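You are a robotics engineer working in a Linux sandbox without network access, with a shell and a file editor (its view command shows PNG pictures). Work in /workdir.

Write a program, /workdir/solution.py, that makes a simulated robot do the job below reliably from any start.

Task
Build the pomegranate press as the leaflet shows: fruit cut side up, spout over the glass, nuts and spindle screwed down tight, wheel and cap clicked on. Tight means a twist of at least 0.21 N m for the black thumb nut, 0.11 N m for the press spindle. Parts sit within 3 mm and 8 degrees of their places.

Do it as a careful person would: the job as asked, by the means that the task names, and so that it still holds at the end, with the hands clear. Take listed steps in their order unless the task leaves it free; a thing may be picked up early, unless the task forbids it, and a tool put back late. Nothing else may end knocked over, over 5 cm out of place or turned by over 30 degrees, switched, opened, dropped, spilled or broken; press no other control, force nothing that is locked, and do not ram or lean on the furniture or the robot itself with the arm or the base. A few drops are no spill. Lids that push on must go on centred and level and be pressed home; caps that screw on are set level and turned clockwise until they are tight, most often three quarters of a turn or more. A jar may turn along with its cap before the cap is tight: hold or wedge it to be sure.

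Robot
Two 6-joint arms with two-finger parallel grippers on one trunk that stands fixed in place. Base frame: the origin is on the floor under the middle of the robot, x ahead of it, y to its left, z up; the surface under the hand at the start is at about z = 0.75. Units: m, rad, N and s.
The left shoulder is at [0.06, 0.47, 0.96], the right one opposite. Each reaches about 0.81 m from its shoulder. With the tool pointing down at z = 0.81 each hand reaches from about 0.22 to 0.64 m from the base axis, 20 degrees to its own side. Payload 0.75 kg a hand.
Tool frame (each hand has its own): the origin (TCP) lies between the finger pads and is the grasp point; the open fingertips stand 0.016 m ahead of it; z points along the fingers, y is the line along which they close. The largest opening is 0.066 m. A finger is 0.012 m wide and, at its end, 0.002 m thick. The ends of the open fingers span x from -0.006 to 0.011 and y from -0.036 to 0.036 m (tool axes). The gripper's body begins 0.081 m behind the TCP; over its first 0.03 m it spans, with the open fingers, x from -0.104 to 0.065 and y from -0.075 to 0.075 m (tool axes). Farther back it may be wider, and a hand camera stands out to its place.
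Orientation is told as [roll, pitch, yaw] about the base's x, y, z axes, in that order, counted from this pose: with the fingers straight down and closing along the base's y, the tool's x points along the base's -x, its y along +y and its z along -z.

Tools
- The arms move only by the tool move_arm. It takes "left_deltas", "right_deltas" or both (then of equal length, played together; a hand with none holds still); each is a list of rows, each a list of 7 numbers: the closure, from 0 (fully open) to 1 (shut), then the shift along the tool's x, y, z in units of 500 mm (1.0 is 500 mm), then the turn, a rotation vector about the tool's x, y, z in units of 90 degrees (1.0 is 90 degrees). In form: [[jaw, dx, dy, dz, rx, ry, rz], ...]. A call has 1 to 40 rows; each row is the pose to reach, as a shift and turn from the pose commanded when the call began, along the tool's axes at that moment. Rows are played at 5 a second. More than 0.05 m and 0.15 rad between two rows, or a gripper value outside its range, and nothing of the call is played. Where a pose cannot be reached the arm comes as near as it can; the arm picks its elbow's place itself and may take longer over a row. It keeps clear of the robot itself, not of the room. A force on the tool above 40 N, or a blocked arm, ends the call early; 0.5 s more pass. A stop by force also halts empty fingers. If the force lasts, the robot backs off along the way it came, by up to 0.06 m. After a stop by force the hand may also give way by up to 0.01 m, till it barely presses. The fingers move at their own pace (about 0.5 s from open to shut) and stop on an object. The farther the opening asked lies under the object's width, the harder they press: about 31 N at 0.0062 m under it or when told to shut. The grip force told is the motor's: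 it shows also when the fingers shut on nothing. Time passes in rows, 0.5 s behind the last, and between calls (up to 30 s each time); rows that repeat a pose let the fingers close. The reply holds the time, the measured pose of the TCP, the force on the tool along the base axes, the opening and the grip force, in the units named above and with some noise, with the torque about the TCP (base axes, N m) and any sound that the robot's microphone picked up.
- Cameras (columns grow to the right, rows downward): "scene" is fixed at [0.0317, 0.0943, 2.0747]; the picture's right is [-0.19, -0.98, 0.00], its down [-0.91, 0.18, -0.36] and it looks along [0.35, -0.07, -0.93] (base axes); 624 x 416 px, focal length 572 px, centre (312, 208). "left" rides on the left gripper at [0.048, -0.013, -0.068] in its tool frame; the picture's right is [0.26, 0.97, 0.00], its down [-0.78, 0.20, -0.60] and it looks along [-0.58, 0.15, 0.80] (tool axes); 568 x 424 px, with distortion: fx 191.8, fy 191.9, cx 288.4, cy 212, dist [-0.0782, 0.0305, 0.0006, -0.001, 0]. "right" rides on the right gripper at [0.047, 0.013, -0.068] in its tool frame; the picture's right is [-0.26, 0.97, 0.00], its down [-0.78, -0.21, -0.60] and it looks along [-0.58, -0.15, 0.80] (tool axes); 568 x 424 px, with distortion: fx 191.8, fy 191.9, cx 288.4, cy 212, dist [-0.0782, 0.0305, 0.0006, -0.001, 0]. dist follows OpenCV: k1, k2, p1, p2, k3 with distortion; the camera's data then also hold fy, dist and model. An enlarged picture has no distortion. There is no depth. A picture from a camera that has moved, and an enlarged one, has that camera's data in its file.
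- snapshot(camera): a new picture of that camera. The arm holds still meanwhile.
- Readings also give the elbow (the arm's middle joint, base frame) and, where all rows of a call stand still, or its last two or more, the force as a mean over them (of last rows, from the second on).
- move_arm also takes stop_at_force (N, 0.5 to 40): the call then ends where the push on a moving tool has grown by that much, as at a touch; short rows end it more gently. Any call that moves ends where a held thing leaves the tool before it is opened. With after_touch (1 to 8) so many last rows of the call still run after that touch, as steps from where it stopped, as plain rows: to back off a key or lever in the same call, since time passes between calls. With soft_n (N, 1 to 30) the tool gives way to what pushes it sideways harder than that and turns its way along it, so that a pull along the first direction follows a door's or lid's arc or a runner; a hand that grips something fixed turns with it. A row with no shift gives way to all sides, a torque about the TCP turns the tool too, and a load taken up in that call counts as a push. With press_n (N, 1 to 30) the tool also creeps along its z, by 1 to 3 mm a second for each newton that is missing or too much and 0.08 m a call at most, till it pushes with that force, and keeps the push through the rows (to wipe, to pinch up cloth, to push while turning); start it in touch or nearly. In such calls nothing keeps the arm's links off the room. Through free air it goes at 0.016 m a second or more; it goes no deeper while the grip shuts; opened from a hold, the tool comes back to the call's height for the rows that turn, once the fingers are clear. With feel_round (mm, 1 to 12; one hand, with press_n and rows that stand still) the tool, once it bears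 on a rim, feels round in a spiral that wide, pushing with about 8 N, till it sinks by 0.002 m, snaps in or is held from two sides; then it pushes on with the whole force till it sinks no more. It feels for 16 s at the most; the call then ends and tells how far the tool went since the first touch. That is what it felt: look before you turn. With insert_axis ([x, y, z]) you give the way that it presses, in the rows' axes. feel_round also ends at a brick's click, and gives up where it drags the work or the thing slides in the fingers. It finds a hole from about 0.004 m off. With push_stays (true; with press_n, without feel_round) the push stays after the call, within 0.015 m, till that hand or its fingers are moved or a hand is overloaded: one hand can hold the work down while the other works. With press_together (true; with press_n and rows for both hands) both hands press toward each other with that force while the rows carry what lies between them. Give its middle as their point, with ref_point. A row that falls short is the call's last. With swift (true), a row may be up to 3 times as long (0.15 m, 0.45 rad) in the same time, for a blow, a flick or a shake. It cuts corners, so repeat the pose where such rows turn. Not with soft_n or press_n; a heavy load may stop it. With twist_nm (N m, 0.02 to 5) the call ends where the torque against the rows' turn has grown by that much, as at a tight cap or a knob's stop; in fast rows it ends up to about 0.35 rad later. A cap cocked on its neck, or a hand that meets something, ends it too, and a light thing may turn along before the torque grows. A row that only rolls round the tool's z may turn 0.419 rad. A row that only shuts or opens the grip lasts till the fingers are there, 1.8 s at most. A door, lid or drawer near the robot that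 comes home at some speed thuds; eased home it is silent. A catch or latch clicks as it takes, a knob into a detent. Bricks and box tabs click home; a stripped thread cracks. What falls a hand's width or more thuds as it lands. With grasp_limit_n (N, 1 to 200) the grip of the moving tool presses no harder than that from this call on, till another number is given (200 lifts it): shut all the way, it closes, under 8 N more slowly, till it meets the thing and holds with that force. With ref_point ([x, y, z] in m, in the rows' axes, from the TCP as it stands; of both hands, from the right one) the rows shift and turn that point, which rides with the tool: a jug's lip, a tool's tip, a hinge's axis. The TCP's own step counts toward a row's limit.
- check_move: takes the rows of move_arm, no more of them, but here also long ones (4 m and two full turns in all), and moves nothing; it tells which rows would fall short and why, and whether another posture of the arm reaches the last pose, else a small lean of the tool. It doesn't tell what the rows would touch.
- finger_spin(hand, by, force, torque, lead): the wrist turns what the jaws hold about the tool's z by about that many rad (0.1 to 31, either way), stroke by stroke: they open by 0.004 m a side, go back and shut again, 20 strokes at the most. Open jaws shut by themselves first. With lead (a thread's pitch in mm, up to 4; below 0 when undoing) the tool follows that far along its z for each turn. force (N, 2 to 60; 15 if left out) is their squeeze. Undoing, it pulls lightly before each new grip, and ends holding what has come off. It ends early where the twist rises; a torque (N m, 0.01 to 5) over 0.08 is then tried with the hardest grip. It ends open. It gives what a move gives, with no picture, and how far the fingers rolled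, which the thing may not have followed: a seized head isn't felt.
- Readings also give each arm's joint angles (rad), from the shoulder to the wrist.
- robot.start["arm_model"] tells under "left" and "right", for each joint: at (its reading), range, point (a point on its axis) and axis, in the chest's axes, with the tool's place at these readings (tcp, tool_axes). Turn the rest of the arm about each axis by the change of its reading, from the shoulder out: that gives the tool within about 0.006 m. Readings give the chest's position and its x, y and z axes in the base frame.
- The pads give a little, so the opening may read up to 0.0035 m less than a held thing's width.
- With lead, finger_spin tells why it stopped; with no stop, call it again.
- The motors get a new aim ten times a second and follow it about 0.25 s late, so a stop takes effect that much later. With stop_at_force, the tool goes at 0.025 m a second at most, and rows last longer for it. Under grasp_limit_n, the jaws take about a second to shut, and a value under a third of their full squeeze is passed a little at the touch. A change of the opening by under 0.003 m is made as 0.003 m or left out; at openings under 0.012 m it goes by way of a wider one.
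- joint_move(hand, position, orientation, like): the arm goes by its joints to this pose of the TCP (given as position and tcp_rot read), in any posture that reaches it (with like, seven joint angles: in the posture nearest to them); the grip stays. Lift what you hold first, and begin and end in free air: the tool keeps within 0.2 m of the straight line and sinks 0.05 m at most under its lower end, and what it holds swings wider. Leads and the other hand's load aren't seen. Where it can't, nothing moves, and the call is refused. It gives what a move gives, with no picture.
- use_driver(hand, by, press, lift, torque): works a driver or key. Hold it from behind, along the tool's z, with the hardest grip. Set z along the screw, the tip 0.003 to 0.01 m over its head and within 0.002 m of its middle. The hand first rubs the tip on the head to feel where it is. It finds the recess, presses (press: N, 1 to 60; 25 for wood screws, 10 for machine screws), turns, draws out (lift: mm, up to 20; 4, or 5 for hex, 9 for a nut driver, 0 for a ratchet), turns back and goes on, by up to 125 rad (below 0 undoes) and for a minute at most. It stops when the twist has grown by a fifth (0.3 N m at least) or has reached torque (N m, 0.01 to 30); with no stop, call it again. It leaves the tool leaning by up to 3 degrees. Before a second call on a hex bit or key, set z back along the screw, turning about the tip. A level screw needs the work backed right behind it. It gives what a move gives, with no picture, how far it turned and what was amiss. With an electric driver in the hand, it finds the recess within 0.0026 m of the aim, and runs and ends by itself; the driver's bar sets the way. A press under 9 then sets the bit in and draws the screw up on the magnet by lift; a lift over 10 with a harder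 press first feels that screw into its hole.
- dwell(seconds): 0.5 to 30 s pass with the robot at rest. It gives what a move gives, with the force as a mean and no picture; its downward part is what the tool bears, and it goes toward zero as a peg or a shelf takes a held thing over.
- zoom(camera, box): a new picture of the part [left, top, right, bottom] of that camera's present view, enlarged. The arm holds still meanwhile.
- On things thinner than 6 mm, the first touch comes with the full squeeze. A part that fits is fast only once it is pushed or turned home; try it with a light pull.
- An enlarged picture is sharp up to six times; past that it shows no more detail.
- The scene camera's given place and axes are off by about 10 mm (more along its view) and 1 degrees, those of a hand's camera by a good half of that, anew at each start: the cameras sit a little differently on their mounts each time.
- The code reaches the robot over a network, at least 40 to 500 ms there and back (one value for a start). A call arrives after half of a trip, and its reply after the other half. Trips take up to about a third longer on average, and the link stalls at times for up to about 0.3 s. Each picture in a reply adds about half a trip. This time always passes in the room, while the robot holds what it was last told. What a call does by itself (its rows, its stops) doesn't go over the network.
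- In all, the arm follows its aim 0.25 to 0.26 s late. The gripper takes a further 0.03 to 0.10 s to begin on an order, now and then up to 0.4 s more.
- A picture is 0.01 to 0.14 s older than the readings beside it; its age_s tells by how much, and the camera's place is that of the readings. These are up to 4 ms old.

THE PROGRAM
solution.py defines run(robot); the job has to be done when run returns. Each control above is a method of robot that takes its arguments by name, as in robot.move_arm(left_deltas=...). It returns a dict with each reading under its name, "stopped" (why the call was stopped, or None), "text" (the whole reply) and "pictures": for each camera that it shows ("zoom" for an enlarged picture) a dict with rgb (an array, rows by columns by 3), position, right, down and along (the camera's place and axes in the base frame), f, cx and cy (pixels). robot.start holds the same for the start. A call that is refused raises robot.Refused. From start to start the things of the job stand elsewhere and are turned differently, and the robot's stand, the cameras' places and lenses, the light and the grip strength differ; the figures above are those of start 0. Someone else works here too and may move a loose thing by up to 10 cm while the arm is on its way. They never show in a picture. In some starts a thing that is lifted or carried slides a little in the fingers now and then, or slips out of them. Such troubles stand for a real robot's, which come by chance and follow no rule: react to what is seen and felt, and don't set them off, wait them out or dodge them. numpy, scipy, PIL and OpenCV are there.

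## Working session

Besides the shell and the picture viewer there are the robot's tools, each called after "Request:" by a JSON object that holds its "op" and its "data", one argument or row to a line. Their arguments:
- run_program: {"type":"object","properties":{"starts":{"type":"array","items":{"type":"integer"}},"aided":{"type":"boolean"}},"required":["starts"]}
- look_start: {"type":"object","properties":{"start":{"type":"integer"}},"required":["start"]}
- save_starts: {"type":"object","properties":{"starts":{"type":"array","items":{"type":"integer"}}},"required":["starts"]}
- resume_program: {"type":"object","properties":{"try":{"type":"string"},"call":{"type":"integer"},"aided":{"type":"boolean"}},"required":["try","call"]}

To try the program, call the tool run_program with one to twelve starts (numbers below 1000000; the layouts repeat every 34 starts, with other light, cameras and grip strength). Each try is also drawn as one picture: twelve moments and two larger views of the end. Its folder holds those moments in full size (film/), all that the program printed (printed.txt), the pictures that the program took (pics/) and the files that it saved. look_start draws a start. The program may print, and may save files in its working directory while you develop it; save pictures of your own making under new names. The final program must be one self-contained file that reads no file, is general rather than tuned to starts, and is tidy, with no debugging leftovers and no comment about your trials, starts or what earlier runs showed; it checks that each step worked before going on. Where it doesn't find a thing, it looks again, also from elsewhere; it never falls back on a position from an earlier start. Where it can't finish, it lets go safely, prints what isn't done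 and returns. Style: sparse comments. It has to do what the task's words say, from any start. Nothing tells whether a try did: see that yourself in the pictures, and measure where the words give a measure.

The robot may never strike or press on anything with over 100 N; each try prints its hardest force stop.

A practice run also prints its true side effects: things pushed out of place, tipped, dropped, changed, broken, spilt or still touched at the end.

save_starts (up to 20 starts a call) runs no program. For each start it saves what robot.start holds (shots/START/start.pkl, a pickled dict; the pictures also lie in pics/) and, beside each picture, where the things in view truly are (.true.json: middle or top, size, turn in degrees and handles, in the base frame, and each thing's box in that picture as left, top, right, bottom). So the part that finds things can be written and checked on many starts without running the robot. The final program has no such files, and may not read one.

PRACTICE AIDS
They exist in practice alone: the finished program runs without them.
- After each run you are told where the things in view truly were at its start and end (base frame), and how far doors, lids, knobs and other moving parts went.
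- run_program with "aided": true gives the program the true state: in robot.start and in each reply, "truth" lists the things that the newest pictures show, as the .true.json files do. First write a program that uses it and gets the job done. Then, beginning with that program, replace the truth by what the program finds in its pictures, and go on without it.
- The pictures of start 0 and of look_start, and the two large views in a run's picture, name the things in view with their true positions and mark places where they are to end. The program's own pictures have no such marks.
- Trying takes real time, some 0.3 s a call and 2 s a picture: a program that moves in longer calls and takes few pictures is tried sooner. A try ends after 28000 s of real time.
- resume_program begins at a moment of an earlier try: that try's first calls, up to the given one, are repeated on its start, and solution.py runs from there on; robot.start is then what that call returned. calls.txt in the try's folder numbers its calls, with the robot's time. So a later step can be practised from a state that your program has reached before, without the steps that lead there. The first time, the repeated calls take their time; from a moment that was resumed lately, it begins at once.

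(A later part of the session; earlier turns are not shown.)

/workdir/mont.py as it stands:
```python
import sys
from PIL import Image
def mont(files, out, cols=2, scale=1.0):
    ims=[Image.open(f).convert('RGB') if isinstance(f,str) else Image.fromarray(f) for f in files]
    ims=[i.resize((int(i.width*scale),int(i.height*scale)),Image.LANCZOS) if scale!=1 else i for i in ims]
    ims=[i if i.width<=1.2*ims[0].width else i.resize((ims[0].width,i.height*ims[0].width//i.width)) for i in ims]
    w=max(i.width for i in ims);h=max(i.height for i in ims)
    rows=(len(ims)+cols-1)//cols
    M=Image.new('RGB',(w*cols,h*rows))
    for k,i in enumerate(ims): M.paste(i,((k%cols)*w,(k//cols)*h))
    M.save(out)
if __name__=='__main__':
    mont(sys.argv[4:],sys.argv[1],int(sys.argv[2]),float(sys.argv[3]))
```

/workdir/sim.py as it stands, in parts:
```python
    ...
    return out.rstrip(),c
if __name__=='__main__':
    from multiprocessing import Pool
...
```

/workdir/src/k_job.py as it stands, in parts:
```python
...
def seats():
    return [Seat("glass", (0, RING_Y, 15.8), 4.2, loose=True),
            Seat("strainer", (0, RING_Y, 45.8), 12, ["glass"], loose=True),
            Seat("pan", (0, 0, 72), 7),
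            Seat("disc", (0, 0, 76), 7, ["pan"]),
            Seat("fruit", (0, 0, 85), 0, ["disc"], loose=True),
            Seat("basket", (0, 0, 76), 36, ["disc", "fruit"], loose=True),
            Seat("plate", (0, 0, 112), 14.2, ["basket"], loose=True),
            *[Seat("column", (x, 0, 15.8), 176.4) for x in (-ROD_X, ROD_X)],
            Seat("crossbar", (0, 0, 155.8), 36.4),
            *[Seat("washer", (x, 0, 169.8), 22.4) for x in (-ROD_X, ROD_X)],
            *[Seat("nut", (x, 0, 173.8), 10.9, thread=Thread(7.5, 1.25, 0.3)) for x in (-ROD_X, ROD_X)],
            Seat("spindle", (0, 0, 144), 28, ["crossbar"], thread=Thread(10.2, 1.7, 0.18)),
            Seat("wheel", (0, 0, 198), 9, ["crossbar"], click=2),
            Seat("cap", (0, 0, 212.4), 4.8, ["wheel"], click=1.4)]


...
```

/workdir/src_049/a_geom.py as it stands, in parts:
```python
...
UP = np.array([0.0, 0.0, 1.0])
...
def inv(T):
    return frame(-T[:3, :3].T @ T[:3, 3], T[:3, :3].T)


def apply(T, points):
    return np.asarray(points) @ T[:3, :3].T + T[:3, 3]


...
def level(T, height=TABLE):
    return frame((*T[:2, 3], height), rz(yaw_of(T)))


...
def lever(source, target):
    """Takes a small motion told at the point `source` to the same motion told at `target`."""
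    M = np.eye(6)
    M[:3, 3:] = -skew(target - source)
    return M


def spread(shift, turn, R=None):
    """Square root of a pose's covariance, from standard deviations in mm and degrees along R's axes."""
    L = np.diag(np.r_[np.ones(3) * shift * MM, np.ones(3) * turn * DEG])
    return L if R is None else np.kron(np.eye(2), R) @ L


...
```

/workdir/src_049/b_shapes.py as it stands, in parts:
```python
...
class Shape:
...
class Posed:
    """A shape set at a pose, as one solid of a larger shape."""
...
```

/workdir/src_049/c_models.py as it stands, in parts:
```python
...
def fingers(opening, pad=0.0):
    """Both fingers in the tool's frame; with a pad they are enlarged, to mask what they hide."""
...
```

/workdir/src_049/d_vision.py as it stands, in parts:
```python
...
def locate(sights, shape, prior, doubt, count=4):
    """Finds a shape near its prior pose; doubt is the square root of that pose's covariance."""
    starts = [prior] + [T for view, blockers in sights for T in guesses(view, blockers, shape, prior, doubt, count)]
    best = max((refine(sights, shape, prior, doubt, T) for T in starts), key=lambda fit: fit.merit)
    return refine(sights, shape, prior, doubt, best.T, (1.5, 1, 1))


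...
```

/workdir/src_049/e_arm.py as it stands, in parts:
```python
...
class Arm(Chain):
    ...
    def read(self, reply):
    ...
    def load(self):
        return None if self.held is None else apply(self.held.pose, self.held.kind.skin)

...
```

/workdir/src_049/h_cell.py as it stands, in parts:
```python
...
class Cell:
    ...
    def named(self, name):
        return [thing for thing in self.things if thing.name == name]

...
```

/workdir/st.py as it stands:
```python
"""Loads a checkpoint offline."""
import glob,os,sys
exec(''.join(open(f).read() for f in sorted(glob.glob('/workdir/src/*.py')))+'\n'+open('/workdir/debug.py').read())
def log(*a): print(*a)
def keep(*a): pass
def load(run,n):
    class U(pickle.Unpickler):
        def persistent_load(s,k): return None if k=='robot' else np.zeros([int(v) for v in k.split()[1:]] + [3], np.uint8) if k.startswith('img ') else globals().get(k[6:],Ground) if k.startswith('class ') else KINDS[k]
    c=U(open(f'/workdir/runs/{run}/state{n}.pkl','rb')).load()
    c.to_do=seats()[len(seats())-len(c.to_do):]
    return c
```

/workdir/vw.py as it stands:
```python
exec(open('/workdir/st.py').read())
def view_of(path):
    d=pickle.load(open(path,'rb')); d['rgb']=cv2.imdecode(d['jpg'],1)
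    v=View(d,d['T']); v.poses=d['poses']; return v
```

```bash
cd /workdir; grep 'TRACE\|checkpoint' runs/049_start30/log.txt | paste - - | cut -c16-170 | tail -19; awk '/^plan fruit/{p=1} p{print} /next plate/{if(p)exit}' runs/049_start30/log.txt | grep -v '\[k' | grep -v '^    [lr]' | cut -c1-200
```

```text
586 cpu 88 next column	TRACE ba -3,-1 | di -2,-1 | gl -1,-0 | ha -4,-2 | pa -2,-0 y3 | pl -2,-2 | st 0,1
625 cpu 93 next column	TRACE ba -3,-1 | di -2,-1 | gl -1,-0 | ha -4,-2 | pa -2,-0 y3 | pl -2,-2 | st 0,1
667 cpu 98 next crossbar	TRACE ba -3,-1 | di -2,-1 | gl -1,-0 | ha -4,-2 | pa -2,-0 y3 | pl -2,-2 | st 0,1
692 cpu 102 next crossbar	TRACE ba -3,-1 | di -2,-1 | gl -1,-0 | ha -4,-2 | pa -2,-0 y3 | pl -2,-2 | st 0,1
740 cpu 108 next washer	TRACE ba -3,-1 | cr -1,-0 | di -2,-1 | gl -1,-0 | ha -4,-2 | pa -2,-0 y3 | pl -2,-2 | st 0,1
770 cpu 122 next washer	TRACE ba -3,-1 | cr -1,-0 | di -2,-1 | gl -1,-0 | ha -4,-2 | pa -2,-0 y3 | pl -2,-2 | st 0,1
817 cpu 128 next washer	TRACE ba -3,-1 | cr -1,-0 | di -2,-1 | gl -1,-0 | ha -4,-2 | pa -2,-0 y3 | pl -2,-2 | st 0,1
860 cpu 134 next nut	TRACE ba -3,-1 | cr -1,-0 | di -2,-1 | gl -1,-0 | ha -4,-2 | pa -2,-0 y3 | pl -2,-2 | st 0,1
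911 cpu 141 next nut	TRACE ba -3,-1 | cr -1,-0 | di -2,-1 | gl -1,1 | ha -4,-2 | pa -2,-0 y3 | pl -2,-2 | st 0,1
986 cpu 144 next nut	TRACE ba -3,-0 | cr 0,1 | di -2,-0 | gl 0,1 | ha -3,-1 | pa -0,0 y3 | pl -2,-1 | st 1,2
1026 cpu 150 next nut	TRACE ba -3,-0 | cr 0,1 | di -2,-0 | gl 0,1 | ha -3,-1 | pa -0,0 y3 | pl -2,-1 | st 1,2
1117 cpu 153 next spindle	TRACE ba -3,-1 | cr 0,1 | di -2,-0 | gl 0,1 | ha -3,-2 | pa -0,0 y3 | pl -1,-1 | st 1,2
1147 cpu 167 next spindle	TRACE ba -3,-1 | cr 0,1 | di -2,-0 | gl 0,1 | ha -3,-2 | pa -0,0 y3 | pl -1,-1 | st 1,2
1194 cpu 174 next spindle	TRACE ba -3,-0 | cr 0,1 | di -2,-0 | gl 0,1 | ha -3,-1 | pa -0,0 y3 | pl -1,-1 | st 1,2
1271 cpu 176 next wheel	TRACE ba -3,-0 | cr 0,1 | di -2,-0 | gl 0,1 | ha -3,-1 | pa -0,0 y3 | pl -2,-1 | st 1,2
1330 cpu 185 next wheel	TRACE ba -3,-0 | cr 0,1 | di -2,-0 | gl 0,1 | ha -3,-1 | pa -0,0 y3 | pl -2,-1 | st 1,2
1360 cpu 187 next cap	TRACE ba -3,-0 | cr 0,1 | di -2,-0 | gl 0,1 | ha -3,-1 | pa -0,0 y3 | pl -2,-1 | st 1,2
1402 cpu 201 next cap	TRACE ba -3,-0 | cr 0,1 | di -2,-0 | gl 0,1 | ha -3,-1 | pa -0,0 y3 | pl -2,-1 | st 1,2
1432 cpu 203 next None	TRACE ba -3,-0 | cr 0,1 | di -2,-0 | gl 0,1 | ha -3,-1 | pa -0,0 y3 | pl -2,-1 | st 1,2
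plan fruit [(0.5, True)]
pick fruit left az 300 tilt -12 1
  sight fruit score 0.98 n 125 surprise 0.1 [-0.2 -0.7 -0.3  0.   0.   0. ]
settle 2 [-1.7  0.6  0.1  0.1  0.4  0.2]
settle 1 [ 0.1 -0.2 -0.2  0.2 -0.   0.2]
  vantage 0.43 [ -0. -22.  15.]
  sight fruit score 0.86 n 93 surprise 27.4 [ 0.4 -3.2 -6.7 -6.7  0.2 -1.1]
  sight press score 0.56 n 2471 surprise 0.2 [ 0.3  0.   0.5 -0.1 -0.1  0. ]
  sight fruit score 0.97 n 99 surprise 1.0 [-0.3 -0.3 -0.  -0.8  0.8 -0.4]
settle 4 [-0.  -0.2 -0.9 -0.2 -0.2 -0.1]
  probe over fruit thought [-0.2  0.1] foot 87.4 TRUE [-1.  -0.4] foot 85 tilt 8 yaw 5.0 F [ 7.  -9.4 -2.7]
settle 0 [-0.  -0.2 -0.2 -0.2 -0.2 -0.1]
  sight press score 0.54 n 1789 surprise 0.1 [-0.1  0.   0.1 -0.  -0.  -0.1]
  sight fruit score 0.98 n 130 surprise 5.1 [0.3 4.6 0.1 0.2 0.1 0. ]
seen fruit [-4.5  0.4  0.1] tilt 0.2
  sight fruit score 0.98 n 130 surprise 0.1 [ 0.  -0.1  0.1  0.   0.  -0. ]
seated fruit 0.1 yaw 0.0 at [-4.5  0.6 85. ] TRUE [-5.  -0.3] foot 85 tilt 0 yaw 5.0
settle 2 [ 0.5  0.1  1.1  0.1 -0.2 -0. ]
settle 3 [-0.9  0.9 -1.   0.3  0.2  0. ]
settle 1 [-0.6  0.6  0.9  0.2  0.1  0. ]
settle 5 [ 0.1  0.4  0.9  0.2  0.1 -0. ]
  sight press score 0.56 n 1892 surprise 0.0 [ 0.1 -0.1  0.4 -0.  -0.  -0. ]
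  sight fruit score 0.98 n 132 surprise 0.0 [-0.2 -0.2  0.1 -0.2  0.2 -0. ]
seen fruit [ 0.2 -0.2  0.1] tilt 0.3
  sight fruit score 0.98 n 132 surprise 0.3 [ 0.1  0.1  0.1 -0.   0.  -0. ]
seated fruit 0.1 yaw 0.0 at [ 0.2 -0.1 85. ] TRUE [-0.  -0.5] foot 85 tilt 0 yaw 4.0
=== checkpoint 415 cpu 70 next basket
TRACE di -0,-0 | gl -1,-0 | ha -0,-0 | pa 0,0 y0 | st 0,1
  base 0.62 [-0.4  0.8  0.7  0.   0.1  0.1]
  rack 0.69 [-0.   0.1 -0.8  0.   0.1 -0. ]
plan basket [(2.2, True)]
pick basket left az 315 tilt 0 -1
  sight basket score 0.65 n 498 surprise 0.6 [-0.4  0.4 -0.1  0.2  0.1 -0. ]
settle 1 [ 0.4  0.7  0.1  0.2 -0.3 -0.2]
settle 3 [-0.3 -0.1 -0.3 -0.1  0.   0. ]
settle 1 [ 1.3 -0.1  2.4 -0.1 -0.3 -0. ]
  vantage 0.69 [22.  0. 15.]
  sight basket score 0.73 n 321 surprise 0.9 [-1.2  0.8  0.4  0.4  0.1  1.1]
  sight press score 0.61 n 2441 surprise 0.4 [-0.4  0.8  0.5  0.1  0.2  0.1]
  sight basket score 0.76 n 317 surprise 0.0 [ 0.  -0.   0.  -0.  -0.1 -0. ]
settle 2 [ 0.2  0.4  0.   0.4  0.1 -0.2]
  probe over basket thought [ 0.2 -0.4] foot 113.5 TRUE [-1.  -0.4] foot 113 tilt 0 yaw 167.0 F [0.1 0.5 0.1]
  sink [ 0.  -0.8  0.6 -0.4  0.  -0.1]
  sink [ 0.1 -0.8 -0.4 -0.2  0.  -0. ]
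settle 2 [ 0.6 -0.7  3.2 -0.1 -0.3  0.2]
  sink [-0.2  0.1 -0.6 -0.1  0.  -0.1]
settle 0 [ 0.1  0.1 -0.8  0.1 -0.   0.1]
  sink [-0.5 -1.1  0.7 -0.   0.1 -0.1]
settle 4 [ 0.3  0.4  0.4  0.  -0.1 -0. ]
  sight press score 0.53 n 1803 surprise 0.4 [ 0.2 -0.3  0.5 -0.2  0.1 -0. ]
  sight basket score 0.64 n 476 surprise 1.5 [ 1.4  2.1  0.   0.   0.  -0. ]
seen basket [-2.   1.5  0. ] tilt 0.1
  sight basket score 0.64 n 476 surprise 0.0 [ 0. -0.  0.  0.  0. -0.]
seated basket 0.0 yaw 0.0 at [-1.9  1.5 76. ] TRUE [-2.   0.6] foot 76 tilt 0 yaw 165.0
  sight fruit score 0.93 n 86 surprise 0.8 [ 1.1  1.8 -0.2  0.   0.1 -0. ]
watched fruit at [-1.6  1.  85. ] TRUE [-2.   0.6] foot 85 tilt 0 yaw 4.0
settle 2 [ 0.9 -0.5  2.3  0.1 -0.  -0.1]
settle 0 [ 0.5  0.1 -0.9  0.1  0.1 -0. ]
settle 1 [ 0.3 -0.5  0.3 -0.  -0.1  0. ]
settle 6 [-0.8  0.2  0.9 -0.   0.1 -0.3]
settle 4 [ 0.3 -0.5  0.7 -0.1 -0.2 -0.1]
  sight press score 0.43 n 1741 surprise 5.9 [ 0.1  0.5  0.8 -0.8 -0.3 -0.2]
  sight basket score 0.63 n 473 surprise 0.7 [-1.5  1.1 -0.3  0.7  0.5 -0. ]
seen basket [-1.1 -1.4 -0.3] tilt 0.9
  sight basket score 0.61 n 473 surprise 5.1 [ 0.2 -0.3 -0.4  0.2  0.3 -0. ]
seated basket -0.3 yaw 0.0 at [-1.3 -0.8 76. ] TRUE [-3.1 -2.4] foot 76 tilt 0 yaw 170.0
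  sight fruit score 0.85 n 101 surprise 5.9 [-1.4 -1.  -0.6  0.6  0.7 -0. ]
watched fruit at [-0.7 -0.4 85. ] TRUE [-2.1 -1.4] foot 85 tilt 0 yaw 7.0
settle 0 [ 0.2  0.7 -0.   0.1  0.2 -0. ]
settle 2 [-0.3 -0.4  0.9  0.1 -0.1 -0.1]
settle 2 [-0.2  0.6  1.1  0.1 -0.   0.1]
settle 3 [-0.1  0.   1.1 -0.2 -0.2 -0.1]
  sight press score 0.47 n 1801 surprise 6.1 [ 0.  -0.   0.4 -0.9 -0.2 -0.3]
  sight basket score 0.65 n 487 surprise 0.8 [-1.5  1.1  0.2  0.7  0.4 -0. ]
seen basket [-1.2 -1.5  0.3] tilt 0.9
  sight basket score 0.62 n 482 surprise 4.7 [ 0.2 -0.3  0.1  0.3  0.3 -0. ]
seated basket 0.3 yaw 0.0 at [-1.1 -1.4 76. ] TRUE [-3.1 -2.4] foot 76 tilt 0 yaw 176.0
  sight fruit score 0.88 n 100 surprise 3.0 [-0.   0.2 -0.1  0.5  0.7 -0. ]
watched fruit at [-0.9 -0.4 85. ] TRUE [-3.1 -1.4] foot 85 tilt 0 yaw 9.0
settle 1 [-0.1  0.1  1.2 -0.2 -0.4 -0.1]
settle 3 [ 0.9 -1.   1.   0.1 -0.   0. ]
settle 1 [-0.4  0.1 -0.1  0.2  0.2 -0.2]
settle 6 [ 0.3 -0.6  1.3 -0.4 -0.3 -0.1]
  sight press score 0.44 n 1779 surprise 5.7 [ 0.1  0.1  0.1 -0.9 -0.3 -0. ]
  sight basket score 0.65 n 476 surprise 0.5 [-0.7  1.3  0.3  0.8  0.4 -0. ]
seen basket [-1.3 -0.7  0.3] tilt 0.9
  sight basket score 0.63 n 473 surprise 3.5 [ 0.2 -0.4  0.1  0.3  0.2 -0. ]
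seated basket 0.3 yaw 0.0 at [-1.2 -0.6 76. ] TRUE [-3.1 -1.4] foot 76 tilt 0 yaw -177.0
  sight fruit score 0.90 n 83 surprise 0.8 [-1.2  0.9 -0.   0.4  0.   0. ]
watched fruit at [-1.8 -1.6 85. ] TRUE [-4.1 -2.3] foot 85 tilt 0 yaw 23.0
=== checkpoint 535 cpu 81 next plate
```

```bash
cd /workdir; grep -B2 'sight press score 0.43 n 1741' runs/049_start30/log.txt; sed -n '/^def refine/,/^def match_metal/p' src/d_vision.py; k=$(grep -B1 'sight press score 0.43 n 1741' runs/049_start30/log.txt | head -1 | tr -dc 0-9); python mont.py v/a.png 2 0.5 runs/049_start30/k/$(printf %03d $k)_*.jpg runs/049_start30/k/$(printf %03d $((k+2)))_*.jpg
```

```text
    left [359.8  79.2 923. ] w 65.8 F [ 0.6 -0.2 -4.4] 
  [k 90]
  sight press score 0.43 n 1741 surprise 5.9 [ 0.1  0.5  0.8 -0.8 -0.3 -0.2]
def refine(sights, shape, prior, doubt, T, widths=(4, 3, 2, 2, 1.3, 1, 1)):
    """Pulls a shape's pose onto the edges in the sights, which are pairs of a view and what may block it."""
    u = np.linalg.lstsq(doubt, offset(prior, T), rcond=1e-6)[0]
    for k, width in enumerate(widths):
        T = nudged(prior, doubt @ u)
        if k % 4 == 0:
            outlines = [outline(view, shape, T, blockers) for view, blockers in sights]
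        info, pull, supports = np.zeros((6, 6)), np.zeros(6), []
        for (view, _), (points, tangents) in zip(sights, outlines):
            if len(points) < 8:
                continue
            outer = apply(T, points)
            pixels, normals, gain = view.linearise(outer, tangents @ T[:3, :3].T)
            gap, support = view.nearest_edges(pixels, normals, width)
            J = np.c_[gain, np.cross(outer - T[:3, 3], gain)]
            weight = support / max(1.0, support.sum() / 40) / (0.7 * width) ** 2
            info += J.T @ (J * weight[:, None])
            pull += J.T @ (gap * weight)
            supports.append(support)
        if not supports:
            return Fit(T)
        step = np.linalg.solve(doubt.T @ info @ doubt + np.eye(len(u)), doubt.T @ pull - u)
        u = u + step
    supports = np.concatenate(supports)
    return Fit(nudged(prior, doubt @ u), supports.mean(), len(supports), info, pull - info @ doubt @ step, u @ u)


def guesses(view, blockers, shape, prior, doubt, count):
    """Slides the outline over the picture, for a spread of poses, and returns the poses that match best."""
    points, tangents = outline(view, shape, prior, blockers, 10)
    if len(points) < 8:
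        return []
    outer = apply(prior, points)
    base = view.pixels(outer)
    flow = np.stack([view.pixels(apply(nudged(prior, d * 0.01), points)) - base for d in doubt.T], -1) * 100
    slide = flow.mean(0)
    warp = (flow - slide).reshape(-1, flow.shape[2])
    _, sizes, modes = np.linalg.svd(warp / math.sqrt(len(points)), full_matrices=False)
    reach = 3 * norm(slide).max()
    shrink = int(np.clip(max(reach / 25, sizes[0] / 2), 2, 4))
    span = int(min(reach, 260) / shrink) + 2
    maps = [cv2.copyMakeBorder(m, *[2 * span] * 4, cv2.BORDER_CONSTANT, value=0.1) for m in view.edge_maps(shrink)]
    counts = np.minimum((2.2 * sizes[:3] / (1.3 * shrink)).astype(int), (6, 2, 1)[:len(sizes)])
    grid = np.stack(np.mgrid[-span:span + 1, -span:span + 1][::-1], -1) * shrink
    steer = slide.T @ np.linalg.inv(slide @ slide.T + np.eye(2))
    found = []
    for index in itertools.product(*[range(-n, n + 1) for n in counts]):
        u = (np.array(index) * 2.2 / (counts + 0.5)) @ modes[:len(counts)]
        u = u - steer @ (slide @ u)
        T = nudged(prior, doubt @ u)
        pixels, normals, _ = view.linearise(apply(T, points), tangents @ T[:3, :3].T)
        pixels = np.clip(pixels, -shrink * (span - 1), view.size + shrink * (span - 3))
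        bins = np.round(np.arctan2(normals[:, 1], normals[:, 0]) / math.pi * 12).astype(int) % 12
        total = np.zeros(grid.shape[:2], np.float32)
        for (x, y), b in zip(np.round((pixels + 0.5) / shrink - 0.5).astype(int) + span, bins):
            total += maps[b][y:y + 2 * span + 1, x:x + 2 * span + 1]
        trials = u + grid @ steer.T
        total = total / len(points) - 0.002 * (trials ** 2).sum(-1)
        peaks = np.argwhere(total == maximum_filter(total, 5))
        for y, x in peaks[np.argsort(-total[tuple(peaks.T)])[:count]]:
            found.append((total[y, x], nudged(prior, doubt @ trials[y, x])))
    return [T for _, T in sorted(found, key=lambda item: -item[0])[:count]]


def locate(sights, shape, prior, doubt, count=4):
    """Finds a shape near its prior pose; doubt is the square root of that pose's covariance."""
    starts = [prior] + [T for view, blockers in sights for T in guesses(view, blockers, shape, prior, doubt, count)]
    best = max((refine(sights, shape, prior, doubt, T) for T in starts), key=lambda fit: fit.merit)
    return refine(sights, shape, prior, doubt, best.T, (1.5, 1, 1))


def locate_widely(view, blockers, shape, prior, doubt, levels=2):
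    """Like locate, but also tries what is found in coarser pictures."""
    fits = [locate([(view, blockers)], shape, prior, doubt, 8)]
    if levels:
        rough = locate_widely(view.halved(), blockers, shape, prior, doubt, levels - 1).T
        starts = [rough] + guesses(view, blockers, shape, rough, doubt / 4, 4)
        fits += [refine([(view, blockers)], shape, prior, doubt, T) for T in starts]
    return max(fits, key=lambda fit: fit.merit)


def lying(point, yaw, slope, kind):
    """The pose of a long thing whose grip is at the point, its top end toward yaw and raised by the slope."""
    return frame(point, rz(yaw) @ ry(math.pi / 2 - slope)) @ frame((0, 0, -kind.at))


def match_metal(sights, kind, centre, sigma, rounds=9):
```

View /workdir/v/a.png

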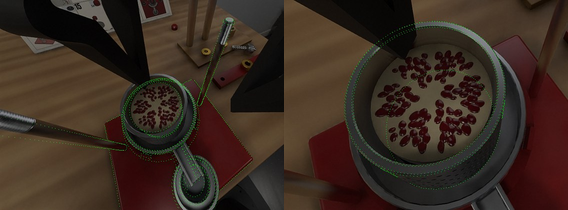

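```bash
cd /workdir; export OMP_NUM_THREADS=1 OPENBLAS_NUM_THREADS=1; cat > t_insp.py <<'E'
exec(open('vw.py').read())
import re
def log(*a): pass
STACK=('pan','disc','fruit','basket','plate')
def one(d):
    lines=open(d+'/log.txt').read().split('\n'); out=[]; pend=[]; kp=k=None
    for l in lines:
        m=re.match(r'  \[k (\d+)\]',l)
        if m: k=int(m[1])
        if l.startswith('  sight press'): kp=k
        m=re.match(r'seated (\w+) .* at \[(.*?)\] TRUE \[(.*?)\]',l)
        if m and m[1] in STACK: pend.append((m[1],kp,k,np.array(m[2].split(),float)[:2],np.array(m[3].split(),float)))
        m=re.match(r'=== checkpoint (\d+)',l)
        if m and pend:
            c=load(d.split('/')[-1],int(m[1]))
            for name,kp_,kt,at,true in pend:
                v0=view_of(glob.glob(f'{d}/k/{kp_:03d}_*.pkl')[0]); v1=view_of(glob.glob(f'{d}/k/{kt:03d}_*.pkl')[0])
                c.base.T=v0.poses[0]; t=c.named(name)[0]; t.T=v1.poses[0]; W=t.T.copy()
                arm=c.arms[0] if not [x for x in lines[:lines.index(f'  [k {kp_}]')] if x.startswith('    ')][-1].startswith('    r') else c.arms[1]
                hand=[(fingers(0.066,1.5),v0.T@inv(arm.mount))]
                res=[at-true]
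                for skip in (STACK,STACK+('glass','strainer')):
                    built=[x for x in c.things if x.parent is c.base and x.name not in skip]
                    shape=Shape(*c.base.kind.shape.solids,*[Posed(x.kind.shape,x.pose) for x in built])
                    bl=hand+[(x.kind.shape,x.T) for x in c.things if x.T is not None and x is not c.base and x not in built]
                    prior,middle=level(c.base.T),c.base.T[:3,3]+0.1*UP
                    fit=locate([(v,bl) for v in (v0,v1)],shape,prior,lever(middle,prior[:3,3])@spread([2,2,2],[.4,.4,.4]),2)
                    T=fit.T@level(inv(fit.T)@W,t.seat.at[2]); pv=apply(T,(0,0,t.kind.at))
                    f2=locate([(v1,hand+[(x.kind.shape,x.T) for x in c.things if x.T is not None and x is not t])],t.kind.shape,T,lever(pv,T[:3,3])@spread([1.5,1.5,.3],[.2,.2,3 if t.kind.symmetry else .01]))
                    res.append((inv(fit.T)@f2.T)[:2,3]*1e3-true)
                out.append((d[-7:],name,kp_,np.array(res),fit.score,fit.count))
            pend=[]
    return out
if __name__=='__main__':
    from multiprocessing import Pool
    R=sum(Pool(2).map(one,sorted(glob.glob('runs/049_start*'))),[])
    pickle.dump(R,open('tmp.pkl','wb'))
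    for n in STACK:
        E=np.array([r[3] for r in R if r[1]==n]); print(n,len(E),'rms',np.round(np.sqrt((E**2).sum(2).mean(0)),2).tolist(),'max',np.round(np.sqrt((E**2).sum(2)).max(0),1),'mean',E.mean(0).ravel())
    for r in R:
        if np.sqrt((r[3]**2).sum(1)).max()>1.8: print(r[:3],r[3].ravel(),'%.2f'%r[4],r[5])
E
time python t_insp.py
```

```text
pan 12 rms [0.59, 0.59, 0.55] max [0.9 1.  1. ] mean [-0.2 -0.1 -0.2 -0.1 -0.1 -0.1]
disc 12 rms [0.78, 0.57, 0.56] max [1.7 0.8 0.8] mean [-0.2 -0.1 -0.1  0.  -0.1  0. ]
fruit 25 rms [0.77, 0.6, 0.6] max [1.9 1.1 1. ] mean [-0.1  0.1 -0.   0.1 -0.   0.1]
basket 15 rms [1.19, 0.94, 0.55] max [2.4 3.  0.9] mean [ 0.2  0.2 -0.2  0.1 -0.   0.1]
plate 16 rms [0.99, 1.04, 0.69] max [2.4 3.1 1. ] mean [-0.1 -0.1 -0.2  0.1  0.  -0. ]
('start30', 'basket', 90) [1.8 1.6 0.1 0.8 0.2 0.8] 0.55 819
('start30', 'basket', 94) [2.  1.  0.2 0.4 0.3 0.4] 0.55 825
('start30', 'basket', 98) [1.9 0.8 0.1 0.2 0.2 0.2] 0.55 810
('start30', 'plate', 108) [2.2 1.  0.5 0.4 0.5 0.4] 0.62 562
('start33', 'fruit', 90) [-1.8 -0.5  0.1 -0.8 -0.1 -0.7] 0.57 465
('start33', 'basket', 99) [-1.5  0.1 -2.9  0.5 -0.2  0. ] 0.51 599
('start33', 'plate', 109) [-1.5 -0.6 -2.9  1.1  0.2 -0.6] 0.64 527
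real	0m43.862s
user	1m22.109s
sys	0m0.398s
```

```bash
cd /workdir; grep 'TRACE\|checkpoint' runs/049_start33/log.txt | paste - - | cut -c16-170 | sed -n 4,16p; for d in runs/049_start*; do echo ${d#*_} $(grep TRACE $d/log.txt | tail -1); done;  awk '/^plan strainer/{p=1} p{print} /next disc/{if(p)exit}' runs/049_start33/log.txt | grep -v '\[k' | grep -v '^    [lr]' | grep -v 'sight\|base\|rack' | cut -c1-200 | head -50
```

```text
177 cpu 39 next glass	TRACE 
252 cpu 46 next strainer	TRACE gl -1,1
293 cpu 64 next strainer	TRACE gl -0,1
343 cpu 72 next pan	TRACE gl -0,1 | st -0,1
392 cpu 78 next disc	TRACE gl -0,1 | pa -0,0 y0 | st -0,1
423 cpu 86 next disc	TRACE gl -0,1 | pa -0,0 y0 | st -0,1
472 cpu 103 next disc	TRACE gl 1,-0 | pa 1,-1 y0 | st 2,-0
518 cpu 108 next fruit	TRACE di 2,1 | gl 1,-0 | pa 1,1 y0 | st 2,-0
594 cpu 115 next basket	TRACE di 2,2 | gl 1,-0 | ha 2,2 | pa 1,1 y0 | st 2,-0
647 cpu 123 next plate	TRACE ba 1,1 | di 2,2 | gl 1,-0 | ha 2,2 | pa 1,1 y0 | st 2,-0
692 cpu 130 next column	TRACE ba 1,1 | di 2,2 | gl 1,-0 | ha 2,1 | pa 1,1 y0 | pl 1,2 | st 2,-0
723 cpu 140 next column	TRACE ba 1,1 | di 2,2 | gl 1,-0 | ha 2,1 | pa 1,1 y0 | pl 1,2 | st 2,-0
772 cpu 146 next column	TRACE ba 1,1 | di 2,2 | gl 1,-0 | ha 2,1 | pa 1,1 y0 | pl 1,2 | st 2,-0
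start20 TRACE ba 2,-1 | cr 1,2 | di 1,1 | gl 0,-0 | ha 1,-1 | pa 0,1 y0 | pl 1,-1 | st 0,2
start24 TRACE ba -1,1 | cr -1,0 | di -1,1 | gl -0,1 | ha -2,1 | pa 0,1 y-1 | pl -1,1 | st -1,2
start27 TRACE ba 0,2 | cr 0,1 | di 1,2 | gl -1,-0 | ha 1,1 | pa 0,0 y-1 | pl 1,1 | st 0,-0
start28 TRACE ba 2,0 | cr 1,0 | di 2,0 | gl 0,1 | ha 1,0 | pa 0,0 y0 | pl 0,-1 | st 0,1
start29 TRACE ba 1,1 | cr -0,0 | di 1,1 | gl -0,2 | ha 2,-0 | pa 1,1 y0 | pl 0,1 | st -0,2
start30 TRACE ba -3,-0 | cr 0,1 | di -2,-0 | gl 0,1 | ha -3,-1 | pa -0,0 y3 | pl -2,-1 | st 1,2
start31 TRACE ba 0,1 | cr 1,0 | di 0,0 | gl 0,-0 | ha 1,0 | pa -0,0 y1 | pl 0,1 | st -1,1
start32 TRACE ba 0,-1 | cr -1,-1 | di 0,-1 | gl -0,1 | ha -1,-1 | pa 0,-1 y-1 | pl 0,-1 | st -0,-0
start33 TRACE ba 1,2 | cr 0,1 | di 2,2 | gl 1,1 | ha 2,2 | pa 1,1 y0 | pl 2,2 | st 2,-0
start49 TRACE ba 1,1 | cr -1,-0 | di -0,1 | gl 1,1 | ha 0,-0 | pa -0,2 y0 | pl -0,1 | st 0,1
start53 TRACE ba 2,0 | cr 1,0 | di 2,0 | gl -1,-0 | ha 2,0 | pa 1,-1 y0 | pl 1,0 | st 0,-0
start54 TRACE ba 1,1 | cr 1,1 | di 0,1 | gl -0,1 | ha 1,2 | pa 1,2 y-1 | pl 1,1 | st 1,2
plan strainer [(1.0, True)]
pick strainer right az 90 tilt 0 1
settle 0 [-0.6 -0.1 -0.  -0.2  0.2  0.2]
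settle 0 [-0.1 -0.1 -1.   0.2  0.1  0.3]
  vantage 0.73 [44. -0. 40.]
settle 2 [-0.2  0.4 -0.1  0.2  0.2  0.2]
  probe over strainer thought [ -0.2 -83. ] foot 59.4 TRUE [  0.9 -82.5] foot 59 tilt 0 yaw -47.0 F [0.7 2.2 1.5]
  sink [ 0.5  0.3  1.2  0.2 -0.4  0. ]
  sink [ 0.  -0.3 -1.4 -0.2 -0.2  0.1]
settle 1 [-0.4 -0.8 -0.7 -0.3  0.1 -0. ]
settle 6 [ 0.4 -0.3  0.5 -0.1  0.1 -0. ]
seen strainer [-0.6 -0.3 -0.8] tilt 0.2
seated strainer -0.8 yaw 0.0 at [ -1.1 -83.5  45.8] TRUE [ -0.1 -82.5] foot 45 tilt 0 yaw -47.0
=== checkpoint 343 cpu 72 next pan
TRACE gl -0,1 | st -0,1
plan pan [(3.6, True)]
pick pan left az 75 tilt 22 -1
settle 0 [ 0.5 -0.8 -0.  -0.5  0.4  0.1]
settle 3 [-0.6  0.3  1.1  0.4  0.1 -0.4]
settle 2 [ 1.  -0.6  1.3 -0.1 -0.3 -0.3]
  vantage 0.27 [-44.  22.  40.]
settle 3 [-0.2  0.1  0.4  0.  -0.   0.1]
  probe over pan thought [0.1 0.2] foot 80.1 TRUE [0.8 0.5] foot 79 tilt 0 yaw 0.0 F [  5.3 -12.   -3.2]
  sink [-0.2  0.4  0.2  0.2 -0.  -0. ]
seen pan [-0.4  0.1  0.2] tilt 0.4
seated pan 0.2 yaw -2.1 at [-0.5  0.1 72. ] TRUE [-0.2  0.5] foot 72 tilt 0 yaw 0.0
=== checkpoint 392 cpu 78 next disc
```

```bash
cd /workdir; cat src/c_models.py
```

```text
# ---------------------------------------------------------------- the things

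def rounded_plate(x, y, z, fillet):
    levels = ((0, fillet), (0.3 * fillet, 0.3 * fillet), (fillet, 0))
    solids = [Hull([corner for a, b in levels for corner in itertools.product(
        (x[0] + a, x[1] - a), (y[0] + a, y[1] - a), (z[0] + b, z[1] - b))], sharp=False)]
    for (low, high), across, axis in ((x, y, 0), (y, x, 1)):
        profile = [(0, low + fillet), (fillet, low + fillet), (fillet, high - fillet), (0, high - fillet)]
        for side, level in itertools.product((across[0] + fillet, across[1] - fillet), (z[0] + fillet, z[1] - fillet)):
            at, R = ((0, side, level), ry(90 * DEG)) if axis == 0 else ((side, 0, level), rx(-90 * DEG))
            solids.append(Lathe(profile, at, R, faint=range(4)))
    return solids


@functools.lru_cache(64)
def fingers(opening, pad=0.0):
    """Both fingers in the tool's frame; with a pad they are enlarged, to mask what they hide."""
    half, solids = opening / MM / 2, []
    for side in (-1, 1):
        tip = [(x, side * (half + y), 15.5 + pad) for x in (-1.6 - pad, 8.4 + pad) for y in (-pad, 1.8 + pad)]
        foot = [(x, side * (half + y), -40) for x in (-22 - pad, 18.9 + pad) for y in (5.5 - pad, 26.4 + pad)]
        solids.append(Hull(tip + foot))
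        solids.append(box((-30, 27), (side * (half + 5), side * (half + 28)), (-62, -40), sharp=False))
    return Shape(*solids)


def finger_windows(opening):
    corners = ((2, 1.6, -1.8), (-11.8, 5.4, -40), (9.4, 5.4, -40))
    return [Hull([(x, side * (opening / MM / 2 + y + depth), z) for x, y, z in corners for depth in (0, 3)]) for side in (-1, 1)]


ROD_X, RING_Y = 72.1, -83.4
TAB = np.array([(x, y, z) for x, z in ((46.8, 72), (51.6, 72), (51.6, 79), (49.6, 79), (46.8, 76)) for y in (-6, 6)])
BASE = Shape(
    *rounded_plate((-94.9, 94.9), (-112.8, 55.4), (3.2, 15.8), 3.9),
    Lathe([(0, 15.8), (35.9, 15.8), (27.9, 23.9), (27.9, 66), (52, 66), (52, 72), (0, 72)]),
    Lathe([(21.3, 15.8), (24.8, 15.8), (24.8, 19.9), (21.3, 19.9)], (0, RING_Y, 0)),
    *[Lathe([(0, 15.8), (3.9, 15.8), (3.9, 191), (2.8, 192.2), (0, 192.2)], (x, 0, 0)) for x in (-ROD_X, ROD_X)],
    *[Hull(TAB @ rz(a * DEG).T) for a in (45, 135, 225, 315)])
RACK = Shape(box((-99.7, 99.7), (-51.8, 51.8), (0, 9.8)),
             Lathe([(6.8, 10), (13, 10), (13, 33.4), (12.4, 34), (6.8, 34)], (55.3, 0.4, 0), faint=(0,)))
RACK_SEATS = {"washer": [(-60, -28, 18), (0, -28, 18)], "column": [(-75, 25.5, 10), (-20, 25.5, 10)]}
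HOLDER = (55.3, 0.4, 10)


def post(radius, low, high, x=0.0, y=0.0, wall=0.0):
    """An obstacle is a row of: middle, half sizes, corner radius, wall (0 if solid), bottom and top."""
    return np.array([x, y, 0, 0, radius, wall, low, high]) * MM


def block(x, y, low, high):
    return np.array([np.mean(x), np.mean(y), (x[1] - x[0]) / 2, (y[1] - y[0]) / 2, 0, 0, low, high]) * MM


class Kind:
    """What a thing looks like, the room it takes and where it is gripped; lengths in mm.

    It is gripped `width` wide at the height `at`, on its axis or, by a wall, `aside` from it.
    `symmetry` is the turn after which it looks the same, 0 for a round thing; `marks` show how it is turned.
    """

    def __init__(self, shape, room, width=0, at=0, aside=0, spare=9, force=200, symmetry=0, marks=()):
        self.shape, self.room, self.force, self.symmetry = shape, np.array(room), force, symmetry
        self.marks = np.reshape(marks, (-1, 3)) * MM
        self.width, self.at, self.aside = width * MM, at * MM, aside * MM
        self.open, self.ajar = min(width + 2 * spare, 66) * MM, min(width + (5 if width > 50 else 9), 66) * MM
        self.top = self.room[:, 7].max()
        self.radius = (norm(np.abs(self.room[:, :2]) + self.room[:, 2:4]) + self.room[:, 4]).max()
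        ring = np.array([heading(a) for a in np.arange(12) * math.tau / 12])[:, :2]
        self.skins = []
        for x, y, hx, hy, r, _, low, high in self.room:
            plan = [(u, v) for u in np.linspace(-hx, hx, 2 + int(hx * 150)) for v in np.linspace(-hy, hy, 2 + int(hy * 150))]
            levels = np.linspace(low, high, 2 + int((high - low) * 60))
            self.skins.append(np.array([(x + u, y + v, z) for z in levels for u, v in (ring * r if r else plan)]))
        self.skin = np.vstack(self.skins)


def turned(profile, clear=False, **options):
    return Shape(Lathe(profile, **options), clear=clear)


KINDS = {
    "base": Kind(BASE, [block((-95, 95), (-113, 56), 0, 16), post(52, 16, 72), post(25, 16, 20, y=RING_Y),
                        post(5, 16, 192, -ROD_X), post(5, 16, 192, ROD_X),
                        *[post(6, 72, 79, x, y) for x in (-35, 35) for y in (-35, 35)]], symmetry=math.tau),
    "rack": Kind(RACK, [block((-100, 100), (-52, 52), 0, 10), post(13, 10, 34, 55.3),
                        *[post(5, 10, 21, x, y) for x, y, _ in RACK_SEATS["washer"]],
                        *[post(4, 10, 50, x, y) for x, y, _ in RACK_SEATS["column"]]], symmetry=math.tau),
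    "glass": Kind(turned([(0, 0), (20, 0), (19.85, 41.3), (19, 42), (18.2, 41.3), (17, 7.3), (0, 7.3)], clear=True),
                  [post(20, 0, 42)], 40, 31, force=15),
    "strainer": Kind(turned([(0, 0), (14, 0), (16.5, 12), (24.5, 12), (24.5, 15.3), (24.6, 21.4), (24, 22), (22, 22),
                             (21.4, 21.5), (21.4, 17), (16.7, 16), (16.2, 15.3), (15.6, 13.1), (13.1, 0.5), (0, 0.5)],
                            faint=(1, 2, 9), rough=(1,)),
                     [post(16.5, 0, 12), post(24.6, 12, 22)], 49, 18, force=20),
    "pan": Kind(Shape(Lathe([(0, 0), (45.5, 0), (46, 2.5), (46, 19.4), (45.5, 20), (43.6, 20), (43.1, 19.4), (43.1, 4),
                             (4.1, 4), (4.1, 8.6), (2.4, 10.1), (0, 10.1)], faint=(1, 7)),
                      box((-7.85, -5.6), (-80, -45.5), (4.7, 12)), box((5.6, 7.85), (-80, -45.5), (4.7, 12)),
                      box((-7.85, 7.85), (-80, -45.5), (3.1, 4.7))),
                [post(46, 0, 4), post(46, 0, 20, wall=3), post(4, 4, 10), block((-8, 8), (-80, -46), 3, 12)],
                3, 12, aside=44.5, spare=7, symmetry=math.tau, marks=[(0, -60, 12), (0, -80, 8)]),
    "disc": Kind(turned([(5, 0), (29, 0.5), (29, 8.5), (28.5, 9), (5.5, 9), (5, 8.5)]), [post(29, 0, 9)], 58, 7.5),
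    "fruit": Kind(turned([(0, 0), (14, 0), (21, 4.2), (25.8, 10.7), (28, 18), (28.25, 27), (0, 27)], faint=(1, 2, 3, 4)),
                  [post(22, 0, 8), post(28, 8, 27)], 56, 22, force=6),
    "basket": Kind(turned([(30.5, 0.3), (34, 0.4), (34, 49.4), (33.45, 50), (31, 50), (30.5, 49.4)]),
                   [post(34, 0, 50, wall=3.5)], 3.5, 44, aside=32.25, spare=7),
    "plate": Kind(turned([(0, 0), (29, 0.2), (29, 4.9), (28.1, 6), (9, 6), (9, 29.1), (8, 30), (0, 30)]),
                  [post(29, 0, 6), post(9, 6, 30)], 18, 20),
    "column": Kind(turned([(4.4, 0), (9.6, 0.5), (9.6, 139.3), (9, 140), (5.15, 140), (4.4, 139.2)], faint=(0,)),
                   [post(9.5, 0, 140)], 19, 120),
    "crossbar": Kind(Shape(box((-88, 88), (-13.85, 13.85), (0.2, 13.8)),
                           *[Lathe([(0, 13.8), (4.6, 13.8), (4.6, 13.81), (0, 13.81)], (x, 0, 0), faint=(1,)) for x in (-ROD_X, ROD_X)],
                           Lathe([(6.45, 13.8), (13, 13.8), (13, 25.4), (12.4, 26), (7.05, 26), (6.45, 25.4)], faint=(0,))),
                     [block((-88, 88), (-14, 14), 0, 14), post(13, 14, 26)], 26, 21.5, symmetry=math.pi,
                     marks=[(-ROD_X - 8, 0, 14), (ROD_X + 8, 0, 14)]),
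    "washer": Kind(turned([(4.55, 0), (12, 0.45), (12, 3.4), (11.5, 4), (5.1, 4), (4.55, 3.4)], faint=(0,)),
                   [post(12, 0, 4)], 24, 4.5, spare=6),
    "nut": Kind(turned([(4.3, 0), (9, 0), (9, 5.3), (16, 5.3), (16, 15.4), (15.4, 16), (4.9, 16), (4.3, 15.4)], faint=(0, 2)),
                [post(9, 0, 5), post(16.3, 5, 16)], 32, 11),
    "spindle": Kind(turned([(0, 0), (3.8, 0), (5.4, 3), (5.4, 38), (12.3, 38), (13, 38.7), (13, 53.3), (12.3, 54),
                            (3.95, 54), (3.95, 63.8), (2.8, 65), (0, 65)], faint=(2, 3, 4, 8)),
                    [post(6, 0, 38), post(13, 38, 54), post(4, 54, 65)], 26, 46),
    "wheel": Kind(turned([(0, 0), (9, 0), (9, 5), (29.35, 5), (29.35, 12.9), (27.3, 15), (23.2, 15), (21.2, 13), (5, 13), (5, 18.8),
                          (4, 20), (0, 20)], faint=(1, 2)),
                  [post(9, 0, 5), post(29.4, 5, 15), post(5, 15, 20)], 58, 10.5),
    "cap": Kind(turned([(0, 0), (10.4, 0.3), (10.45, 11.9), (7.4, 15), (0, 15)]), [post(10.6, 0, 15)], 21, 8),
}
LOADED_RACK = Shape(*RACK.solids, *[Lathe(KINDS[name].shape.solids[0].profile / MM, at, faint=(0,))
                                    for name, seats in RACK_SEATS.items() for at in seats])


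class Thing:
    """A thing whose pose is kept in the room's frame or in that of its parent: another thing or an arm."""

    def __init__(self, name, T=None):
        self.name, self.kind, self.pose = name, KINDS[name], T
        self.parent = self.seat = None

    @property
    def T(self):
        return self.pose if self.parent is None else self.parent.T @ self.pose

    @T.setter
    def T(self, T):
        self.pose = T if self.parent is None else inv(self.parent.T) @ T

    @property
    def holder(self):
        return None if self.parent is None or isinstance(self.parent, Thing) else self.parent

    def mount(self, parent, pose=None):
        T = self.T
        self.parent, self.pose = parent, pose
        if pose is None:
            self.T = T

    def askew(self):
        """By how much a thing that is not round is turned on its parent."""
        return math.remainder(yaw_of(self.pose), self.kind.symmetry) if self.kind.symmetry else 0.0

    def lose(self, why="is not where it was"):
        self.pose = self.parent = None
        raise Trouble(f"the {self.name} {why}")

    def obstacles(self, T=None):
        """The thing's obstacle rows in the room, each followed by the cosine and sine of its turn."""
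        T, rows = self.T if T is None else T, []
        for x, y, hx, hy, r, wall, low, high in self.kind.room:
            ends, yaw = apply(T, [(x, y, low), (x, y, high)]), yaw_of(T)
            if tilt_of(T) > 8 * DEG:
                run = ends[1] - ends[0]
                girth = r + math.hypot(hx, hy)
                slope = girth * math.sin(tilt_of(T))
                hx, hy, r, wall, yaw = norm(run[:2]) / 2 + girth * abs(T[2, 2]), girth, 0, 0, math.atan2(run[1], run[0])
                ends[:, 2] = ends[:, 2].min() - slope, ends[:, 2].max() + slope
            rows.append([*ends.mean(0)[:2], hx, hy, r, wall, *ends[:, 2], math.cos(yaw), math.sin(yaw)])
        return np.array(rows)
```

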